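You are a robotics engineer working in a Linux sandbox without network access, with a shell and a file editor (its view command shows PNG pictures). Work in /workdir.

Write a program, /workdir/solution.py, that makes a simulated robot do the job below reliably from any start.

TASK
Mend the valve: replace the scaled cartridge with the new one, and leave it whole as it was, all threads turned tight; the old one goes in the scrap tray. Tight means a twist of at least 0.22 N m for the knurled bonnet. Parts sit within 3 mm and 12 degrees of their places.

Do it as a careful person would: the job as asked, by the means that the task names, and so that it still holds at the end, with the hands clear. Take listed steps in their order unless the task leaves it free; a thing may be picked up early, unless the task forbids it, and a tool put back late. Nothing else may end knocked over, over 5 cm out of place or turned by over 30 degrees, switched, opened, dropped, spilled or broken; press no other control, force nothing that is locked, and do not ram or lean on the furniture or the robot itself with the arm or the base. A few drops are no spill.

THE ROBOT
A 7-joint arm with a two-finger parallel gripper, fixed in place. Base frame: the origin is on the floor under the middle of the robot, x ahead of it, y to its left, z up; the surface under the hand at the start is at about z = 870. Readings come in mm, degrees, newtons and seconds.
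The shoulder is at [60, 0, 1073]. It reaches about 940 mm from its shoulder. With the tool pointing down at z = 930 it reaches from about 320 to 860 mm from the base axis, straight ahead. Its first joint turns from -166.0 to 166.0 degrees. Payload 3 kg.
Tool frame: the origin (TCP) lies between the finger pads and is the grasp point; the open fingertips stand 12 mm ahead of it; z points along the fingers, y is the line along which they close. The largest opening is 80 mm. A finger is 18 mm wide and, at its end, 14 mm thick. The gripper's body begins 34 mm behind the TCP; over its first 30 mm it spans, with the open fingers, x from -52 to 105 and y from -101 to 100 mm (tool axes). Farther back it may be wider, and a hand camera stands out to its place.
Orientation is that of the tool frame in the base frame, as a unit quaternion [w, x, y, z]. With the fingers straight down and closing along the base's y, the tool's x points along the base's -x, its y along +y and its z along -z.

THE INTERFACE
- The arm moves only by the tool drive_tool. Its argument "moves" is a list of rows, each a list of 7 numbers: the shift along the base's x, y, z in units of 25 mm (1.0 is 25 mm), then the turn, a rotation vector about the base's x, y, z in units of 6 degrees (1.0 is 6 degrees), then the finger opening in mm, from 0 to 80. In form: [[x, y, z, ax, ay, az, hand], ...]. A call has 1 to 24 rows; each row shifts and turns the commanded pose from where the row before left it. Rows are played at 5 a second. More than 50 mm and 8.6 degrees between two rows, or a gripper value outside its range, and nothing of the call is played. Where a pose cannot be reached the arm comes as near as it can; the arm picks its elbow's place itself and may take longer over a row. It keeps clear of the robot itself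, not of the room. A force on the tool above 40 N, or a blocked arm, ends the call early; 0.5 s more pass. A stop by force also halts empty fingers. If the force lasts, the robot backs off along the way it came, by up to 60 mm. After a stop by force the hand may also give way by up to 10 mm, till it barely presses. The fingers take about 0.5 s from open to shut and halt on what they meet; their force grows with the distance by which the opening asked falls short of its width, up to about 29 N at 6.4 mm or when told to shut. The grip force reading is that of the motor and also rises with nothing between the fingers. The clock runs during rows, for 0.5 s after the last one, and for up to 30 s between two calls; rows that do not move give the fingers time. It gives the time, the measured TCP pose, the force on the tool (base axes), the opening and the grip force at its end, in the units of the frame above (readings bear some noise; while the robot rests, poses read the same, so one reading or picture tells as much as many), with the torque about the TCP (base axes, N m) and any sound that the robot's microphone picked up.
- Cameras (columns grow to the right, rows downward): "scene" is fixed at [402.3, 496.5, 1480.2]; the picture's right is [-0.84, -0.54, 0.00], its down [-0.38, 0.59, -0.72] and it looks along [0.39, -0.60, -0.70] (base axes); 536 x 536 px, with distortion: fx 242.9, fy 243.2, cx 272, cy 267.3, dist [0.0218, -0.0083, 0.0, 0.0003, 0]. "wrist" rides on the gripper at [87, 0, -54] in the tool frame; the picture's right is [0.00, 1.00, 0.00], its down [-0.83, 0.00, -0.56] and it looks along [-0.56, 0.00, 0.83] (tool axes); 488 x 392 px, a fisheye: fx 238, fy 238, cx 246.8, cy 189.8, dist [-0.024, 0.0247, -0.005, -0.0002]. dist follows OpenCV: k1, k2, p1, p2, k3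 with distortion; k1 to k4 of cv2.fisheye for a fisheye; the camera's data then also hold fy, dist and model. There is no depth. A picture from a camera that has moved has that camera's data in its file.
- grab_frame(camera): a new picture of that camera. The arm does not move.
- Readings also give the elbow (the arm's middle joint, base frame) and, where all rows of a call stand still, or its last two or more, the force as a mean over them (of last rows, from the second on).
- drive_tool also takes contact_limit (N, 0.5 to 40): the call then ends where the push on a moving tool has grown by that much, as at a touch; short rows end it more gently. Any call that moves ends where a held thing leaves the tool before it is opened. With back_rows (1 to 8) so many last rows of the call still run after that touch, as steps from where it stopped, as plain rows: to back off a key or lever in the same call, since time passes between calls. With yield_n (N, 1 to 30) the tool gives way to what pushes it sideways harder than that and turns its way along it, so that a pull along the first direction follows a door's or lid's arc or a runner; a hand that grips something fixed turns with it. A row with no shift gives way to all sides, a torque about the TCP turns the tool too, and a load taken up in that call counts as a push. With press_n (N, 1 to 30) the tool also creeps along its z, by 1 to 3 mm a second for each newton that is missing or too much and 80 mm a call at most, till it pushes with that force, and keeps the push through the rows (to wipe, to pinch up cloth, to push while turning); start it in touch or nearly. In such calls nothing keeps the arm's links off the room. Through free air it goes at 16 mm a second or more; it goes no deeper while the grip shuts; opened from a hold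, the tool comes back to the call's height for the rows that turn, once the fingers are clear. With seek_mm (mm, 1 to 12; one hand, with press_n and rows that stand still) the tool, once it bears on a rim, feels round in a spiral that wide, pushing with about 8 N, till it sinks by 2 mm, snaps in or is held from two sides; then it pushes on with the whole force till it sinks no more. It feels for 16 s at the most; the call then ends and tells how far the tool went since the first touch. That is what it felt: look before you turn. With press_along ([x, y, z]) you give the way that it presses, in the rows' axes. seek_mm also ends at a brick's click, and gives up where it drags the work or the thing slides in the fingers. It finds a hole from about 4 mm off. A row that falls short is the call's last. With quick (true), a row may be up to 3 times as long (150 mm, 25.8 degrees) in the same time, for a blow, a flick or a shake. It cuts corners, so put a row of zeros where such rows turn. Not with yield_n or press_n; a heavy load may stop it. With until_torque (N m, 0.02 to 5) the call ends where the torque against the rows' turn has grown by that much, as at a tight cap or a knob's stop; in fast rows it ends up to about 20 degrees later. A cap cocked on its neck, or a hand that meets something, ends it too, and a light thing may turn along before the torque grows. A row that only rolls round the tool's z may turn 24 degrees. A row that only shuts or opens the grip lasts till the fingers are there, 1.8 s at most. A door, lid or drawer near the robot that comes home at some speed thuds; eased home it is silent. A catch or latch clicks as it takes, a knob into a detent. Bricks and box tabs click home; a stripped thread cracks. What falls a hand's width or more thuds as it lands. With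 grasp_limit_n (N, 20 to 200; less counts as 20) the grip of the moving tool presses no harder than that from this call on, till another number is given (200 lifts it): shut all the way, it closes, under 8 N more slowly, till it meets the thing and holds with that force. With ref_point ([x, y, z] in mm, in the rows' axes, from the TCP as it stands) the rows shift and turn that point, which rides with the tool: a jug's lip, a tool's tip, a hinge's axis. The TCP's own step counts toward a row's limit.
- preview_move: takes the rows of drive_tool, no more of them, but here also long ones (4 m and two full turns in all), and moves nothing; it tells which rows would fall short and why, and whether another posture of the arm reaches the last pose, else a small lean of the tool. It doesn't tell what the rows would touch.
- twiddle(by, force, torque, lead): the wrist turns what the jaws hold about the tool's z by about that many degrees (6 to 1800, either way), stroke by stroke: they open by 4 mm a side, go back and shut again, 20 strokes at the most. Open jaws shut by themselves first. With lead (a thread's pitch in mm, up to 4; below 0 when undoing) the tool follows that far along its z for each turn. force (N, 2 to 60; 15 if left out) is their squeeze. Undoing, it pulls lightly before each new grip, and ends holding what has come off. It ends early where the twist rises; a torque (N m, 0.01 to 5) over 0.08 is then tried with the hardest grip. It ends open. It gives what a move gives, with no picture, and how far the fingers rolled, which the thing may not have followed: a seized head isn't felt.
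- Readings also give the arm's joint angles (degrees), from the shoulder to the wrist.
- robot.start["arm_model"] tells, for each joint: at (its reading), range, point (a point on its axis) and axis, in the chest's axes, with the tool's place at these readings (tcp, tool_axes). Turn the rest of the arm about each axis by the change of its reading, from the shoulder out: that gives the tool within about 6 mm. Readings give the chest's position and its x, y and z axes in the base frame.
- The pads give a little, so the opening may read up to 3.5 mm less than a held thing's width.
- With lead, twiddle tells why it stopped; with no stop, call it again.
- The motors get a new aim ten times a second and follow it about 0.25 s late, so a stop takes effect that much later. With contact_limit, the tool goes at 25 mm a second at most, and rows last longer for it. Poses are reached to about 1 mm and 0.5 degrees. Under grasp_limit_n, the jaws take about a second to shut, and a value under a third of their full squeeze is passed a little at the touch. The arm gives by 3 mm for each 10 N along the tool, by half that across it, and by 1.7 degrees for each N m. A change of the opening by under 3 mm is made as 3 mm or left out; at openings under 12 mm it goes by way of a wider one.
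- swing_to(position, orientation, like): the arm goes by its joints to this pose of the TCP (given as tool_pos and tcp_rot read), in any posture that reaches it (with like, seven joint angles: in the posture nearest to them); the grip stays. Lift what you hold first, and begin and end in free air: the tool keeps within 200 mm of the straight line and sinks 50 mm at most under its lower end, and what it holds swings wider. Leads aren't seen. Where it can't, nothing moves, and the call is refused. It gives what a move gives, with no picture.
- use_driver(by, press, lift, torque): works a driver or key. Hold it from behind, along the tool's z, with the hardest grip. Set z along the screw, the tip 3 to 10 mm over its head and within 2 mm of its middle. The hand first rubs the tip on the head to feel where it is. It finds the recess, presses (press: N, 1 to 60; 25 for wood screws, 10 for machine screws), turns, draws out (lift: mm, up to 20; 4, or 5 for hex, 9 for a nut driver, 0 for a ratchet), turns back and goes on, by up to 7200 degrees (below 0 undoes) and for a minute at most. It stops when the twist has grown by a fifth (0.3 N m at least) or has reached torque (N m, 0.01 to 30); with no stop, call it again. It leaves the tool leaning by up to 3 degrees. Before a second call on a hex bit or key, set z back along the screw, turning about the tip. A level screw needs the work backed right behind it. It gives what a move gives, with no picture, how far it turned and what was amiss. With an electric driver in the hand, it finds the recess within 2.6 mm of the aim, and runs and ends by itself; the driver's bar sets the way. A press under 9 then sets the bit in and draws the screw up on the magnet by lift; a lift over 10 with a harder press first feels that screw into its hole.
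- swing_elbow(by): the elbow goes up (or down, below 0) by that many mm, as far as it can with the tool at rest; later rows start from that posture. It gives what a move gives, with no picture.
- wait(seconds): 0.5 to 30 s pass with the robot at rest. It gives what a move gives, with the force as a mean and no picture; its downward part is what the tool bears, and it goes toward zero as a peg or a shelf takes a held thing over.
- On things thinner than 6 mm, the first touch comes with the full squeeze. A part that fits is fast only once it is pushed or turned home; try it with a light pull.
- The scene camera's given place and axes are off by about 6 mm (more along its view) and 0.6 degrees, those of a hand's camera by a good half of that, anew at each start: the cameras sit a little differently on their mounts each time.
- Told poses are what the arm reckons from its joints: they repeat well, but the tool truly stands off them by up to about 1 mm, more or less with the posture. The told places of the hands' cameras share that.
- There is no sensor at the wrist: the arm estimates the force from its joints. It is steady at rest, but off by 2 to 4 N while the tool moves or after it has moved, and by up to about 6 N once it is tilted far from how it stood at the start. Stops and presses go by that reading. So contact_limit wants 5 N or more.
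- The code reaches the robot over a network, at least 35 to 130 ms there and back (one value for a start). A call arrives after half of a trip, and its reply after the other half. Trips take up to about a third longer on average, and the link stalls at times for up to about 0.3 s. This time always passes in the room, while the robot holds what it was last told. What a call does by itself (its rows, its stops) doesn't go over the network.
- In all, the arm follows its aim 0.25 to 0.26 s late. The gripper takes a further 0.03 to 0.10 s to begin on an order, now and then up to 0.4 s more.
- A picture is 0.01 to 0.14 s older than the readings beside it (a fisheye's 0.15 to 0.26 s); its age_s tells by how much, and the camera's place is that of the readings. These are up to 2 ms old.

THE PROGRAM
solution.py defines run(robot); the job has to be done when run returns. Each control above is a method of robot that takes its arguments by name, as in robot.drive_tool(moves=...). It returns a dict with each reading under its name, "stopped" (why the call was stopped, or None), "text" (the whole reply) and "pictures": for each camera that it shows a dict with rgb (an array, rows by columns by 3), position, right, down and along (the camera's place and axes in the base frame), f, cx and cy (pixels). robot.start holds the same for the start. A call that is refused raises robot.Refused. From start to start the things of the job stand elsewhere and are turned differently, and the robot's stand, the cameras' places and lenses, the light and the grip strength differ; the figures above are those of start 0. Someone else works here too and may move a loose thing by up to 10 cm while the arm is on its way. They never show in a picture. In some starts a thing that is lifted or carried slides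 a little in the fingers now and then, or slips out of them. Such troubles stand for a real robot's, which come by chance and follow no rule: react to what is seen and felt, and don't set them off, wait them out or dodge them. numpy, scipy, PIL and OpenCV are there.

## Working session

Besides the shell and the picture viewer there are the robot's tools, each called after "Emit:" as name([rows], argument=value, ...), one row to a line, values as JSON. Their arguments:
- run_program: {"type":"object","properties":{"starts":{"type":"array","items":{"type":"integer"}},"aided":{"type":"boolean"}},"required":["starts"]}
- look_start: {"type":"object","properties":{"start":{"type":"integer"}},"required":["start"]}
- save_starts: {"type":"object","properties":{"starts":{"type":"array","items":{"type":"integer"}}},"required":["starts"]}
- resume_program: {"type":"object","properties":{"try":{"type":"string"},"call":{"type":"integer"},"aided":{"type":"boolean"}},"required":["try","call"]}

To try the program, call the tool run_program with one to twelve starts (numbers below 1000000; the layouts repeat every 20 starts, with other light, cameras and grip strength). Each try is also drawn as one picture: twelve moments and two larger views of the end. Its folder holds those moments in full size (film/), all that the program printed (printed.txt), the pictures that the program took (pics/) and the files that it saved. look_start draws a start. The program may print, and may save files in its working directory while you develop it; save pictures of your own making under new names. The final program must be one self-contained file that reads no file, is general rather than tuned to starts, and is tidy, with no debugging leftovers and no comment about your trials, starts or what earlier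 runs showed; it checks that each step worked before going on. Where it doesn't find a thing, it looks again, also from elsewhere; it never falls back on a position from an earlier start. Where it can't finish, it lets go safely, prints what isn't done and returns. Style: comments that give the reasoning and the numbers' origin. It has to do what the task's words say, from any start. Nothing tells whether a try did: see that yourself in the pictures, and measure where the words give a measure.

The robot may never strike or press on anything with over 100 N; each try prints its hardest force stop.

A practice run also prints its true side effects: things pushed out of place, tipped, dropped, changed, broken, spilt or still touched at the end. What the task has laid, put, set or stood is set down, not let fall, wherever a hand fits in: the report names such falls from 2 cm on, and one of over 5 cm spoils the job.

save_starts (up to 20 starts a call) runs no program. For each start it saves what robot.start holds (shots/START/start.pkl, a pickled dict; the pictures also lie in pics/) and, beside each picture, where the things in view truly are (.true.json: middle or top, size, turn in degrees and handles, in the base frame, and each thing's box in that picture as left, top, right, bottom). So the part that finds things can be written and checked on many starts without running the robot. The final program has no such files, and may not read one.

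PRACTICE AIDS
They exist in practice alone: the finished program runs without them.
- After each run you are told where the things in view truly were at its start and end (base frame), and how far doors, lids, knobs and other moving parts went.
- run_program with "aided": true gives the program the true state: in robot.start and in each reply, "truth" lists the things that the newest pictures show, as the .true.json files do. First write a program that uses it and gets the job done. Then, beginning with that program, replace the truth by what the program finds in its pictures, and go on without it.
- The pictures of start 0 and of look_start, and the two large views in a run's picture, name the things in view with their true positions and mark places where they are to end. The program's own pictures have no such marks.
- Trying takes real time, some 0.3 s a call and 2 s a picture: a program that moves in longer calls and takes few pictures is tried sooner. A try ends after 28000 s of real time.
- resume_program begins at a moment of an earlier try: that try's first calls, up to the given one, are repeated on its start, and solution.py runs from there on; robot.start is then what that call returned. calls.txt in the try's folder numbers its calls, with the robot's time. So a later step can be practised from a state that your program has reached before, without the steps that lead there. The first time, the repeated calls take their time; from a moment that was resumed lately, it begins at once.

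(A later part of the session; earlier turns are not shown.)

```bash
cd /workdir && ls && cat mk.sh && wc -l src/*.py && cat src/a_vision.py
```

```text
a.png
aided.py
b.png
body.py
exp1.py
g1.py
g2.py
g3.py
geo.py
handv.py
lg.sh
lib.py
m_scene0.png
m_scene1.png
m_wrist0.png
m_wrist1.png
mk.sh
mont.py
mounts.pkl
pics
runs
shots
solution.py
src
start0
t1.py
t2.py
t3.py
t4.py
t5.py
t6.py
t7.py
t8.py
t9.py
tab.py
#!/bin/sh
cd /workdir
if [ "$1" = final ]; then cat src/a_vision.py src/b_arm.py src/c_job.py > solution.py; else cat src/a_vision.py src/b_arm.py src/c_job.py src/z_dev.py > solution.py; fi
python3 -c "import solution"
  440 src/a_vision.py
  134 src/b_arm.py
  530 src/c_job.py
   66 src/z_dev.py
 1170 total
"""Replace the scaled cartridge of a shower valve with the new one.

The bonnet is unscrewed and parked on the bench, the old cartridge goes into
the scrap tray, the new one goes into the valve with its lug in the slot, and
the bonnet is screwed back on until the wrist feels it tight.

All things are found with the wrist camera, by fitting the outlines of
cylinders to edges in its pictures. Every step begins by looking and ends with
a check, so a step that went wrong (a part was moved, or slipped) is simply
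begun again. Units are mm, degrees, N and N m.
"""
from collections import namedtuple

import cv2
import numpy as np
from scipy import ndimage
from scipy.optimize import least_squares
from scipy.spatial.transform import Rotation


# ---------------------------------------------------------------- geometry

def unit(vectors):
    return vectors / (np.linalg.norm(vectors, axis=-1, keepdims=True) + 1e-9)


def wrap(angle):
    return (angle + 180) % 360 - 180


def spin(x=0.0, y=0.0, z=0.0):
    """The matrix of a rotation vector."""
    return Rotation.from_rotvec([x, y, z], degrees=True).as_matrix()


def rotation_vector(matrix):
    return Rotation.from_matrix(matrix).as_rotvec(degrees=True)


def bearing(vector):
    return np.degrees(np.arctan2(vector[1], vector[0]))


def apart(a, b):
    """The distance between two places, seen from above."""
    return np.hypot(a[0] - b[0], a[1] - b[1])


def grid(*axes):
    return np.stack(np.meshgrid(*axes, indexing="ij"), -1).reshape(-1, len(axes))


class Pose:
    """A rigid frame. `pose @ other` chains frames or carries points out of it."""

    def __init__(self, at=(0, 0, 0), axes=np.eye(3)):
        self.at = np.array(at, float)
        self.axes = axes

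    def __matmul__(self, other):
        if isinstance(other, Pose):
            return Pose(self @ other.at, self.axes @ other.axes)
        return np.asarray(other, float) @ self.axes.T + self.at

    def inverse(self):
        return Pose(-self.at @ self.axes, self.axes.T)

    def shifted(self, x=0.0, y=0.0, z=0.0):
        return Pose(self.at + (x, y, z), self.axes)

    def at_height(self, z):
        return self.shifted(z=z - self.at[2])

    @property
    def yaw(self):
        return bearing(self.axes[:, 0])

    @property
    def lean(self):
        """The angle between the frame's z and straight up."""
        return np.degrees(np.arccos(np.clip(self.axes[2, 2], -1, 1)))


# ------------------------------------------------------------------- parts
# Sizes were measured on the parts, from pictures and by touch. A part's frame
# has its origin in the middle of its underside, z up along its axis, and x
# towards the key: the cartridge's lug, or the valve's slot and blue pipe.

BENCH = 870.0           # height of the bench top, as the task gives it
NECK_TOP = BENCH + 106  # rim of the valve's bore
CARTRIDGE_SEAT = BENCH + 72   # underside of a cartridge that is fully home
BONNET_SEAT = BENCH + 89      # underside of the bonnet when it is tight
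PITCH = 2.0             # of the bonnet's thread
THREAD = 4 * 360.0      # from where the thread takes to the seat
SLEEVE_Z = 53.0         # the pipes' coloured sleeves, above the bench
SLEEVE_FROM, SLEEVE_TO = 77.1, 115.2    # and from the valve's axis
BODY_TOP, STEM_TOP = 42.0, 61.0         # of a cartridge
STEM_WIDTH = 8.5        # across the flats of its square stem
TRAY_SIZE = (130.0, 75.0)
TRAY_FLOOR, TRAY_RIM = BENCH + 4, BENCH + 22

# A cylinder from end `a` to end `b`. `channel` is the picture channel in which
# its edges are sought, and `edges` says which of them show there:
#   "outer"  the silhouette          "crown"  only its arc at end b
#   "band"   the side's outline      "rim"    the whole circle at end b
Drum = namedtuple("Drum", "a b radius edges channel")
Part = namedtuple("Part", "name drums radius height")

VALVE = (Drum((SLEEVE_FROM, 0, SLEEVE_Z), (SLEEVE_TO, 0, SLEEVE_Z), 7.8, "band", "blue"),
         Drum((-SLEEVE_FROM, 0, SLEEVE_Z), (-SLEEVE_TO, 0, SLEEVE_Z), 7.8, "band", "red"))
CLOSED_VALVE = VALVE + (Drum((0, 0, 89), (0, 0, 117), 25.3, "crown", "rgb"),)
# A cartridge's ends are chamfered by 1 mm.
NEW = Part("new cartridge", (Drum((0, 0, 1), (0, 0, BODY_TOP - 1), 17.5, "outer", "blue"),), 17.5, BODY_TOP)
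OLD = Part("old cartridge", (Drum((0, 0, 1), (0, 0, BODY_TOP - 0.5), 17.6, "outer", "rgb"),), 17.5, BODY_TOP)
BONNET = Part("bonnet", (Drum((0, 0, 0), (0, 0, 28), 25.3, "outer", "rgb"),
                         Drum((0, 0, 27), (0, 0, 28), 8.6, "rim", "rgb")), 25.4, 28.0)


def middle(part, pose):
    return pose @ (0, 0, part.height / 2)


def outline(drum, eyes, spacing):
    """Points on a drum's edges as seen from each eye, all in the part's frame.

    Returns the points, the edge's direction at each, and which of them show.
    """
    a, b = np.array(drum.a, float), np.array(drum.b, float)
    axis = unit(b - a)
    first = unit(np.cross(axis, (0, 1, 0)))
    angles = np.linspace(0, 2 * np.pi, int(2 * np.pi * drum.radius / spacing) + 6, endpoint=False)
    ring = np.outer(np.cos(angles), first) + np.outer(np.sin(angles), np.cross(axis, first))
    side = (eyes - a) @ ring.T > drum.radius
    pieces = []
    for end, outward in ((a, -1), (b, 1)):
        face = (outward * (eyes - end) @ axis > 0)[:, None] & np.ones_like(side)
        shows = {"outer": side != face, "crown": face & ~side & (outward > 0),
                 "band": side, "rim": face & (outward > 0)}[drum.edges]
        pieces.append((end + drum.radius * ring, np.cross(axis, ring), shows))
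    if drum.edges in ("outer", "band"):
        # The two lines along which the line of sight grazes the side.
        radial = eyes - a - np.outer((eyes - a) @ axis, axis)
        cosine = np.minimum(drum.radius / (np.linalg.norm(radial, axis=1, keepdims=True) + 1e-9), 1)
        count = int(np.linalg.norm(b - a) / spacing)
        line = a + np.outer((np.arange(count) + 0.5) / count, b - a)
        for sign in (-1, 1):
            graze = cosine * unit(radial) + sign * np.sqrt(1 - cosine ** 2) * np.cross(axis, unit(radial))
            pieces.append((line + drum.radius * graze[:, None], axis, np.tile(cosine < 1, count)))
    points = [np.broadcast_to(p, shows.shape + (3,)) for p, _, shows in pieces]
    ways = [np.broadcast_to(w, shows.shape + (3,)) for _, w, shows in pieces]
    return np.concatenate(points, 1), np.concatenate(ways, 1), np.hstack([p[2] for p in pieces])


# ------------------------------------------------------------------ vision

def sample(image, pixels):
    """Interpolated values of an image with channels, at (column, row) pixels."""
    where = [pixels[..., 1], pixels[..., 0]]
    return np.stack([ndimage.map_coordinates(image[..., c], where, order=1, mode="nearest")
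                     for c in range(image.shape[2])], -1)


class View:
    """A picture of the wrist's fisheye camera, with its place."""

    def __init__(self, picture, mount, fingers=()):
        told = Pose(picture["position"], np.array([picture[k] for k in ("right", "down", "along")]).T)
        self.pose = told @ mount
        self.focus = np.array([picture["f"], picture["fy"]])
        self.centre = np.array([picture["cx"], picture["cy"]])
        self.lens = np.r_[1, picture["dist"]]
        self.rgb = picture["rgb"].astype(np.float32)
        red, green, blue = cv2.split(self.rgb)
        # Linear in the colours, so that blur does not shift an edge. In "blue"
        # and "red" the thing is brighter than wood, brass and copper.
        self.channels = {"rgb": self.rgb, "blue": (blue - red)[..., None],
                         "red": (red - 2 * green)[..., None]}
        # Masks by colour ratios, which hold in any brightness; the small
        # offsets keep out the grain of dark places.
        red, green, blue = cv2.split(cv2.GaussianBlur(self.rgb, (0, 0), 0.8))
        self.blue = (blue > 1.35 * red + 8) & (blue > 1.15 * green + 4)
        self.red = (red > 1.75 * green + 8) & (red > 1.6 * blue + 8) & (green < 1.35 * blue + 8)
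        # The room shows inside the lens's circle, above the gripper's body
        # and beside the fingers.
        rows, columns = red.shape
        self.open = np.zeros(red.shape, np.uint8)
        cv2.circle(self.open, np.int32(self.centre), int(1.03 * self.focus[0]), 1, -1)
        cv2.rectangle(self.open, (0, 0), (columns - 1, rows - 1), 0, 5)
        self.open[int(0.85 * rows):] = 0
        for corners in fingers:
            cv2.fillConvexPoly(self.open, cv2.convexHull(np.int32(self.project(corners))), 0)

    def project(self, points, correction=Pose()):
        local = (self.pose @ correction).inverse() @ points
        angle = np.arctan2(np.hypot(local[..., 0], local[..., 1]), local[..., 2])
        radius = angle * np.polyval(self.lens[::-1], angle ** 2)
        return self.centre + self.focus * unit(local[..., :2]) * radius[..., None]

    def on_plane(self, pixels, height):
        """Where the pixels' rays meet a level plane; far away if they do not."""
        offset = (np.asarray(pixels, float) - self.centre) / self.focus
        angles = np.linspace(0, 1.5, 300)
        angle = np.interp(np.linalg.norm(offset, axis=-1, keepdims=True),
                          angles * np.polyval(self.lens[::-1], angles ** 2), angles)
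        rays = np.concatenate([unit(offset) * np.sin(angle), np.cos(angle)], -1) @ self.pose.axes.T
        return self.pose.at + rays * (height - self.pose.at[2]) / np.minimum(rays[..., 2:], -0.01)

    def shows(self, pixels):
        return ndimage.map_coordinates(self.open, [pixels[..., 1], pixels[..., 0]], order=0) > 0

    def trace(self, drum, pose, spacing, shifts=np.zeros((1, 3))):
        """A drum's outline for each shift of its part: points in the part's
        frame, their pixels, the outward normals there, and which are in view."""
        points, ways, shown = outline(drum, pose.inverse() @ (self.pose.at - shifts), spacing)
        pixels = self.project(pose @ points + shifts[:, None])
        normals = unit(self.project(pose @ (points + 0.1 * ways) + shifts[:, None]) - pixels)
        normals = normals[..., ::-1] * (1, -1)
        inner = self.project(pose @ (np.add(drum.a, drum.b) / 2) + shifts[:, None])
        normals *= np.sign(np.sum((pixels - inner) * normals, -1, keepdims=True))
        return points, pixels, normals, shown & self.shows(pixels)

    def step_across(self, channel, pixels, normals, half):
        """How much a channel falls (or, for "rgb", changes) across pixels."""
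        image = self.channels[channel]
        change = sample(image, pixels - half * normals) - sample(image, pixels + half * normals)
        return np.linalg.norm(change, axis=-1) if channel == "rgb" else change[..., 0]

    def score(self, drum, pose, shifts):
        """From 0 to 1, how well a drum's outline lies on edges, for each shift."""
        _, pixels, normals, shown = self.trace(drum, pose, 10.0, shifts)
        across = self.step_across(drum.channel, pixels, normals, 2.0)
        along = self.step_across(drum.channel, pixels, normals[..., ::-1] * (1, -1), 2.0)
        return np.sum(np.clip((across - abs(along)) / 40, 0, 1) * shown, 1) / np.maximum(shown.sum(1), 12)

    def find_edges(self, channel, pixels, normals, reach):
        """The offset of the best edge along each normal, and a weight for it."""
        offsets = np.arange(-reach - 0.5, reach + 0.6, 0.5)
        normals = normals[:, None]
        steps = self.step_across(channel, pixels[:, None] + offsets[:, None] * normals, normals, 0.5)
        best = 1 + np.argmax(steps[:, 1:-1] * (1 - 0.4 * (offsets[1:-1] / reach) ** 2), 1)
        before, peak, after = (steps[np.arange(len(best)), best + k] for k in (-1, 0, 1))
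        # Grain makes steps of up to 6 grey levels; a clear edge has 20 or more.
        found = (peak >= np.maximum(before, after)) & (peak > 6)
        between = 0.25 * (before - after) / np.minimum(before - 2 * peak + after, -1e-6)
        # The parts are darker than the bench, whose light spills 0.3 px over them.
        return found * (offsets[best] + between + 0.3), found * np.minimum(peak / 20, 1)


# `support` is the share of the outline that lies on a clear edge.
Fit = namedtuple("Fit", "pose support correction")


def fit(drums, pose, views, spread, pivot=None, reaches=(5, 3, 2), mount_spread=(0,) * 6):
    """Move a part's pose until its outline lies on the edges in the views.

    `spread` says how far it is expected to shift along and turn about the axes
    of `pivot` (0: not at all), and `mount_spread` the same for the camera on
    its mount. `reaches` are the pixels searched on each side, round by round.
    """
    pivot = pivot or Pose(pose.at)
    local = pivot.inverse() @ pose
    spread = np.array([*spread, *mount_spread], float)
    free = spread > 0

    def unpack(x):
        d = np.zeros(12)
        d[free] = x * spread[free]
        return pivot @ Pose(d[:3], spin(*d[3:6])) @ local, Pose(d[6:9], spin(*d[9:]))

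    def misses(x):
        moved, correction = unpack(x)
        return np.concatenate([np.sum((view.project(moved @ points, correction) - edges) * normals, 1)
                               for view, points, edges, normals, _ in matches])

    def cost(x):
        # Edges that belong to something else count no more than a near miss.
        miss = misses(x)
        return np.r_[weights * miss / np.hypot(1, 2 * miss / reach), x]

    x = np.zeros(free.sum())
    for reach in reaches:
        moved, correction = unpack(x)
        matches = []
        for view in views:
            for drum in drums:
                points, _, normals, shown = view.trace(drum, moved, 3.0)
                points, normals = points[shown], normals[shown]
                pixels = view.project(moved @ points, correction)
                offsets, weights = view.find_edges(drum.channel, pixels, normals, reach)
                matches.append((view, points, pixels + offsets[:, None] * normals, normals, weights))
        weights = np.concatenate([match[-1] for match in matches])
        x = least_squares(cost, x, max_nfev=15).x
    moved, correction = unpack(x)
    # A few points at the picture's border must not pass for a whole outline.
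    return Fit(moved, np.sum(weights * (abs(misses(x)) < 1.2)) / max(len(weights), 24), correction)


def blobs(mask, least):
    """The pixels of each patch of a mask that has at least so many."""
    count, labels = cv2.connectedComponents(mask.astype(np.uint8))
    sizes = np.bincount(labels.ravel())
    return [np.argwhere(labels == k)[:, ::-1] for k in range(1, count) if sizes[k] >= least]


def find_valve(view):
    """The valve's pose, from a blue and a red sleeve the right distance apart."""
    blue, red = ([view.on_plane(blob.mean(0), BENCH + SLEEVE_Z) for blob in blobs(mask, 12)]
                 for mask in (view.blue, view.red))
    fits = []
    for cold in blue:
        for hot in red:
            # The bonnet may hide a part of the far sleeve, hence the wide margin.
            if abs(apart(cold, hot) - SLEEVE_FROM - SLEEVE_TO) < 28 and apart(cold, (0, 0)) < 1000:
                guess = Pose((cold + hot) / 2, spin(z=bearing(cold - hot))).at_height(BENCH)
                fits.append(fit(VALVE, guess, [view], (10, 10, 0, 0, 0, 5), reaches=(9, 6, 3, 2)))
    best = max(fits, key=lambda found: found.support, default=None)
    return best.pose if best and best.support > 0.55 else None


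def calibrate(pictures, valve):
    """Fit the valve's pose and the camera's mount to pictures at several headings.

    An offset of the camera turns with the hand and the valve does not, which
    tells the two apart.
    """
    # Each picture alone shows the valve displaced by the camera's offset,
    # which can reach 10 mm: too far for the edges of all to be matched at once.
    shifts = grid(np.arange(-24, 25, 2.0), np.arange(-24, 25, 2.0), np.arange(-15, 16, 3.0))
    equations, displacements = [], []
    for picture in pictures:
        view = View(picture, Pose())
        shift = shifts[np.argmax(sum(view.score(drum, valve, shifts) for drum in CLOSED_VALVE))]
        alone = fit(CLOSED_VALVE, valve.shifted(*shift), [view], (3, 3, 3, 0, 0, 2))
        equations.append(np.hstack([np.eye(3, 2), -view.pose.axes]))
        displacements.append(alone.pose.at - valve.at)
    x, y, *offset = np.linalg.lstsq(np.vstack(equations), np.hstack(displacements), rcond=None)[0]
    found = fit(CLOSED_VALVE, valve.shifted(x, y), [View(picture, Pose(offset)) for picture in pictures],
                (5, 5, 0, 0, 0, 3), reaches=(6, 4, 2, 2), mount_spread=(3, 3, 3, 0.35, 0.35, 0.35))
    return found._replace(correction=Pose(offset) @ found.correction)


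def find_tray(view):
    """The tray's pose, with x along it: the red patch that has its size."""
    for blob in blobs(view.red, 150):
        places = view.on_plane(blob, TRAY_RIM - 3)[:, :2].astype(np.float32)
        centre, sides, angle = cv2.minAreaRect(places)
        if np.all(abs(np.sort(sides)[::-1] - TRAY_SIZE) < 14):
            return Pose((*centre, TRAY_FLOOR), spin(z=angle + 90 * (sides[1] > sides[0])))
    return None


def resting_poses(part):
    """The ways a part can rest on the bench, with its middle over x = y = 0."""
    standing = [Pose((0, 0, BENCH))]
    lying = [Pose((0, 0, BENCH + part.radius), spin(z=yaw) @ spin(y=90)) @ Pose((0, 0, -part.height / 2))
             for yaw in range(0, 360, 15)]
    return standing, lying


def has_colour(view, part, pose):
    """Whether what is seen at a pose is coloured like the part."""
    inside = grid(*[np.linspace(-0.6, 0.6, 7) * part.radius] * 2, np.linspace(0.1, 0.9, 5) * part.height)
    pixels = view.project(pose @ inside)
    blue, red = sample(np.dstack([view.blue, view.red]).astype(np.float32), pixels).mean(0)
    return blue > 0.5 if part is NEW else blue + red < 0.15


def search(view, part, rests, centre, radius, allowed):
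    """The best fit of a part in one of the resting poses, within a circle."""
    steps = np.arange(-radius, radius + 1, 3.0)
    shifts = grid(steps + centre[0], steps + centre[1], [0.0])
    shifts = shifts[(apart(shifts.T, centre) <= radius) & allowed(shifts)]
    shifts = shifts[view.shows(view.project(shifts + (0, 0, BENCH + 20)))]
    if not len(shifts):
        return None
    scores = np.array([view.score(part.drums[0], rest, shifts) for rest in rests])
    fits = []
    for _ in range(6):
        which, where = np.unravel_index(np.argmax(scores), scores.shape)
        scores[:, apart(shifts.T, shifts[where]) < 10] = 0
        guess = rests[which].shifted(*shifts[where])
        found = fit(part.drums, guess, [view], (4, 4, 1, 0, 0, 10 * (guess.lean > 45)),
                    Pose(middle(part, guess)))
        if has_colour(view, part, found.pose):
            fits.append(found)
    return max(fits, key=lambda found: found.support, default=None)


def find_key(view, pose):
    """The upright new cartridge's pose, turned so that x points to its lug.

    A white stripe on the top marks the lug. Returns None if it does not show.
    """
    angles = np.arange(360.0)
    radii, turns = np.meshgrid(np.arange(9.5, 16, 1.0), np.radians(angles), indexing="ij")
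    points = pose @ np.stack([radii * np.cos(turns), radii * np.sin(turns), np.full_like(radii, BODY_TOP)], -1)
    whiteness = sample(view.rgb, view.project(points)).min(-1)
    # The stem, whose end may glint, hides what lies behind it.
    hidden = np.zeros(radii.shape, bool)
    for height in np.linspace(BODY_TOP, STEM_TOP, 6):
        hidden |= np.linalg.norm(view.project(points) - view.project(pose @ (0, 0, height)), axis=-1) \
            < 7 * view.focus[0] / np.linalg.norm(pose @ (0, 0, height) - view.pose.at)
    profile = np.sum((whiteness - np.median(whiteness)) * ~hidden, 0) / np.maximum(np.sum(~hidden, 0), 2)
    # The stripe is 3 mm wide: about 14 degrees of this ring.
    ridge = ndimage.gaussian_filter1d(profile, 4, mode="wrap") - ndimage.gaussian_filter1d(profile, 20, mode="wrap")
    best = np.argmax(ridge)
    rival = ridge[abs(wrap(angles - best)) > 30].max()
    if ridge[best] < max(12, 2 * rival):
        return None
    return pose @ Pose(axes=spin(z=angles[best]))


class Clutter:
    """A map of where the bench is not bare, from one view."""

    CELL = 4.0

    def __init__(self, view, centre):
        steps = np.arange(-440, 441, self.CELL)
        self.corner = centre[:2] + steps[0]
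        self.places = grid(steps + centre[0], steps + centre[1], [BENCH]).reshape(len(steps), len(steps), 3)
        pixels = view.project(self.places)
        # Logarithms do not depend on the brightness; the median wipes out
        # grain and thin lines such as joints in the top.
        colour = np.log(cv2.medianBlur(sample(view.rgb, pixels), 5) + 8)
        slope = np.max([ndimage.gaussian_gradient_magnitude(colour[..., c], 0.8) for c in range(3)], 0)
        # Most of what lies round the valve is bench, so that gives its tint.
        tint = colour[..., 0] - colour[..., 2]
        tint -= np.median(tint[np.linalg.norm(self.places - centre, axis=-1) < 200])
        # Glare and soft shadows stay within these limits; things do not.
        self.map = (slope > 0.06) | (abs(tint) > 0.22) | ~view.shows(pixels)

    def share(self, points):
        """The share of the points that lie over clutter."""
        cells = (points[:, :2] - self.corner) / self.CELL
        return ndimage.map_coordinates(self.map.astype(float), cells.T, order=0, cval=1).mean()

    def room(self):
        """For each place of the map, its distance from the nearest clutter."""
        return ndimage.distance_transform_edt(~self.map) * self.CELL
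```

```bash
cd /workdir && cat src/b_arm.py && cat src/z_dev.py
```

```text
# --------------------------------------------------------------------- arm

class Mishap(Exception):
    """A step did not work out and has to be begun again."""


DOWN = np.diag([-1.0, 1.0, -1.0])   # the tool's axes, pointing down at heading 0
SWING = 135.0   # the hand turns this far to either side of its easy heading


def hand(at, heading, tilt=0.0):
    """A tool pose: pointing down, turned about the vertical by `heading`, and
    tilted about the line of the jaws (above 0 lifts the camera's side)."""
    return Pose(at, spin(z=heading) @ DOWN @ spin(y=tilt))


def easy_heading(at):
    """The heading at which the last joint stands in the middle of its range."""
    return bearing(at) + 45


def heading_of(tool):
    """A tool pose's heading, counted the way round that the last joint allows."""
    easy = easy_heading(tool.at)
    return easy + wrap(bearing(tool.axes[:, 1]) - 90 - easy)


def strain(tool):
    return abs(heading_of(tool) - easy_heading(tool.at))


def finger_points(opening):
    """The corners of each finger in the tool frame, from the sizes in the task."""
    return np.array([[(x, side * (opening / 2 + out), z) for x in (-9, 9)
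                      for out, z in ((0, 12), (14, 12), (26, -20), (0, -20))] for side in (-1, 1)])


def hand_points(opening):
    body = grid(np.linspace(-52, 52, 7), np.linspace(-101, 101, 15), [-34, -64, -94])
    camera = grid([70, 88, 105], [-25, 0, 25], [-34, -64])
    return np.vstack([body, camera, *finger_points(opening)])


class Arm:
    """Turns poses into rows for drive_tool, and watches the grip."""

    def __init__(self, robot):
        self.robot = robot
        self.reading = robot.start
        self.opening = 80.0
        self.gripped = None     # width of what the jaws hold

    @property
    def pose(self):
        w, x, y, z = self.reading["tcp_rot"]
        return Pose(self.reading["tool_pos"], Rotation.from_quat([x, y, z, w]).as_matrix())

    def play(self, steps, **stops):
        """Play steps (shift, rotation vector). False if one of `stops` ended them."""
        rows = [[float(v) for v in (*np.divide(step[:3], 25), *np.divide(step[3:], 6), self.opening)]
                for step in steps]
        for first in range(0, len(rows), 24):
            self.reading = self.robot.drive_tool(moves=rows[first:first + 24], **stops)
            if self.gripped and self.reading["grip_width"] < self.gripped - 4:
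                self.gripped = None
                raise Mishap("the part slipped out of the fingers")
            if self.reading["stopped"]:
                if not stops:
                    raise Mishap(self.reading["stopped"])
                return False
        return True

    def goto(self, target, step=45.0, **stops):
        """Go straight to a tool pose, by at most `step` mm and 8 degrees a row."""
        start = self.pose
        ends = np.array([[heading_of(p), *rotation_vector(hand(p.at, heading_of(p)).axes.T @ p.axes)]
                         for p in (start, target)])
        count = int(max(np.linalg.norm(target.at - start.at) / step, np.linalg.norm(ends[1] - ends[0]) / 8)) + 1
        axes = [spin(z=heading) @ DOWN @ spin(*lean) for heading, *lean in np.linspace(*ends, count + 1)]
        steps = [(*(target.at - start.at) / count, *rotation_vector(b @ a.T)) for a, b in zip(axes, axes[1:])]
        # The arm lags its aim, and the pictures lag the arm: end on a still row.
        return self.play(steps + [np.zeros(6)], **stops)

    def settle(self, target, point=(0, 0, 0)):
        """Go to a pose, and correct it for a point of the tool. About half of
        the error is play in the joints, which changes with the next move."""
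        self.goto(target, step=20)
        self.play([(*(target @ point - self.pose @ point) / 2, 0, 0, 0)])

    def feel_down(self, height, step=1.5):
        """Sink to a height of the TCP, or until something bears the tool.

        The force reading is noisy, so a touch counts only if a second push
        gains no ground.
        """
        for _ in range(6):
            before = self.pose.at[2]
            count = int(abs(before - height) / step) + 1
            if self.play([(0, 0, (height - before) / count, 0, 0, 0)] * count, contact_limit=6):
                break
            if before - self.pose.at[2] < 0.7:
                break

    def rise(self, by, step=10.0, rest=0):
        """Shift the aim up (or down). Against something fixed, that is a push."""
        count = int(abs(by) / step) + 1
        self.play([(0, 0, by / count, 0, 0, 0)] * count + [np.zeros(6)] * rest)

    def roll(self, by, step=23.9, **stops):
        """Turn about the vertical through the TCP; returns how far it went."""
        before = heading_of(self.pose)
        count = int(abs(by) / step - 1e-6) + 1
        self.play([(0, 0, 0, 0, 0, by / count)] * count, **stops)
        return heading_of(self.pose) - before

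    def open(self, opening):
        self.gripped = None
        self.opening = opening
        self.play([np.zeros(6)] * 2)

    def grip(self, width):
        """Shut the jaws on something of a known width."""
        self.opening = 0.0
        self.play([np.zeros(6)] * 2)
        if abs(self.reading["grip_width"] - width) > 3.6:    # the pads give by up to 3.5 mm
            raise Mishap("the jaws did not close on the part")
        self.gripped = self.reading["grip_width"]

    def load(self):
        """The upward force on the tool, as a mean over some still rows."""
        self.play([np.zeros(6)] * 3)
        return self.reading["mean force"][2]


# ---- development harness (not part of the final program)
import pickle, sys, traceback
_run = run
_log = None
def LOG(*a):
    print(*a, file=_log); _log.flush()
def _f(x):
    if isinstance(x, Fit): return f'Fit({_f(x.pose)} sup {x.support:.2f})'
    if isinstance(x, Pose): return f'<{np.round(x.at,1).tolist()} yaw {x.yaw:.1f} lean {x.lean:.1f}>'
    if isinstance(x, Part): return x.name
    if isinstance(x, Grasp): return 'Grasp'+_f(x.tool)+f' h {heading_of(x.tool):.0f}'
    if isinstance(x, (float, np.floating)): return f'{x:.2f}'
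    if isinstance(x, (int, str, bool, type(None))): return str(x)
    return '.'
class Proxy:
    def __init__(s, r):
        s.r = r; s.start = r.start; s.Refused = r.Refused; s.T = {}; s.n = 0; s.last = r.start; s.job = None; s.calls = 0
    def __getattr__(s, name):
        def call(**k):
            r = getattr(s.r, name)(**k); s.calls += 1
            for x in r.get('truth', []): s.T[x['name']] = x
            tr = ' '.join(f"{n[0].upper()}{[int(v) for v in s.T[n]['centre']]}{s.T[n]['yaw']:.0f}/{s.T[n]['tilt']}".replace(' ', '') for n in ('knurled bonnet', 'scaled cartridge', 'new cartridge') if n in s.T)
            if 'shower valve' in s.T: tr += f" V{[int(v) for v in s.T['shower valve']['centre']]}{s.T['shower valve']['yaw']:.0f}".replace(', ', ',')
            if name == 'grab_frame':
                s.n += 1; j = s.job
                pickle.dump(dict(pic=r['pictures']['wrist'], truth=dict(s.T), mount=(j.mount.at, j.mount.axes), tool=(j.arm.pose.at, j.arm.pose.axes), valve=j.valve and (j.valve.at, j.valve.axes), held=j.held and (j.held.part.name, j.held.grip.at, j.held.grip.axes), who=sys._getframe(3).f_code.co_name, w=j.arm.reading['grip_width']), open(f'{s.n:02d}.pkl', 'wb'))
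                LOG(f'#{s.calls} PIC {s.n}', tr)
            elif 'tool_pos' in r:
                s.last = r; w, x, y, z = r['tcp_rot']; P = Pose(r['tool_pos'], Rotation.from_quat([x, y, z, w]).as_matrix())
                LOG(f"#{s.calls} t{r['t']} {len(k.get('moves', []))}r", ','.join(a[:5] for a in k if a != 'moves'), r['tool_pos'], f'h{heading_of(P):.1f} l{180-P.lean:.1f} F', r['ft_force'], 'Mz', r['moment'][2], 'w', r['grip_width'], tr, (r['stopped'] or '')[:70])
            return r
        return call
def _wrap(cls, name):
    f = getattr(cls, name)
    def g(self, *a, **k):
        LOG('>>', name, *map(_f, a))
        try: r = f(self, *a, **k)
        except Mishap as m: LOG('!!', name, m); raise
        extra = ''
        if name in ('check_grip', 'close_on') and self.held: extra = 'grip ' + _f(self.held.grip) + str(np.round(self.held.grip.axes[:, 2], 3)) + ' part ' + _f(self.held_pose())
        if name in ('check_valve', 'look_at_valve', 'get_bearings'): extra = 'valve ' + _f(self.valve)
        if name == 'get_bearings': extra += ' mount ' + str(np.round(self.mount.at, 1))
        if name == 'locate_tray': extra = _f(self.tray)
        LOG('<<', name, _f(r), extra); return r
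    setattr(cls, name, g)
for _n in ('get_bearings look_at_valve check_valve on_valve spot locate locate_tray check_grip handiest close_on pick set_down park feed unscrew screw_down tighten take_off_bonnet scrap_old_cartridge fit_new_cartridge put_on_bonnet recover stand_up turn_over').split():
    if hasattr(Job, _n): _wrap(Job, _n)
_fit = fit
def fit(*a, **k):
    r = _fit(*a, **k)
    who = sys._getframe(1).f_code.co_name
    if who in ('check_grip', 'check_valve', 'pick', 'calibrate'): LOG('     fit', who, _f(r))
    return r
_init = Job.__init__
def _init2(self, robot):
    _init(self, robot); robot.job = self
Job.__init__ = _init2
_cal = calibrate
def calibrate(*a):
    r = _cal(*a); LOG('<< calibrate', _f(r)); return r
def run(robot):
    global _log
    _log = open('log.txt', 'w')
    _run(Proxy(robot))
```

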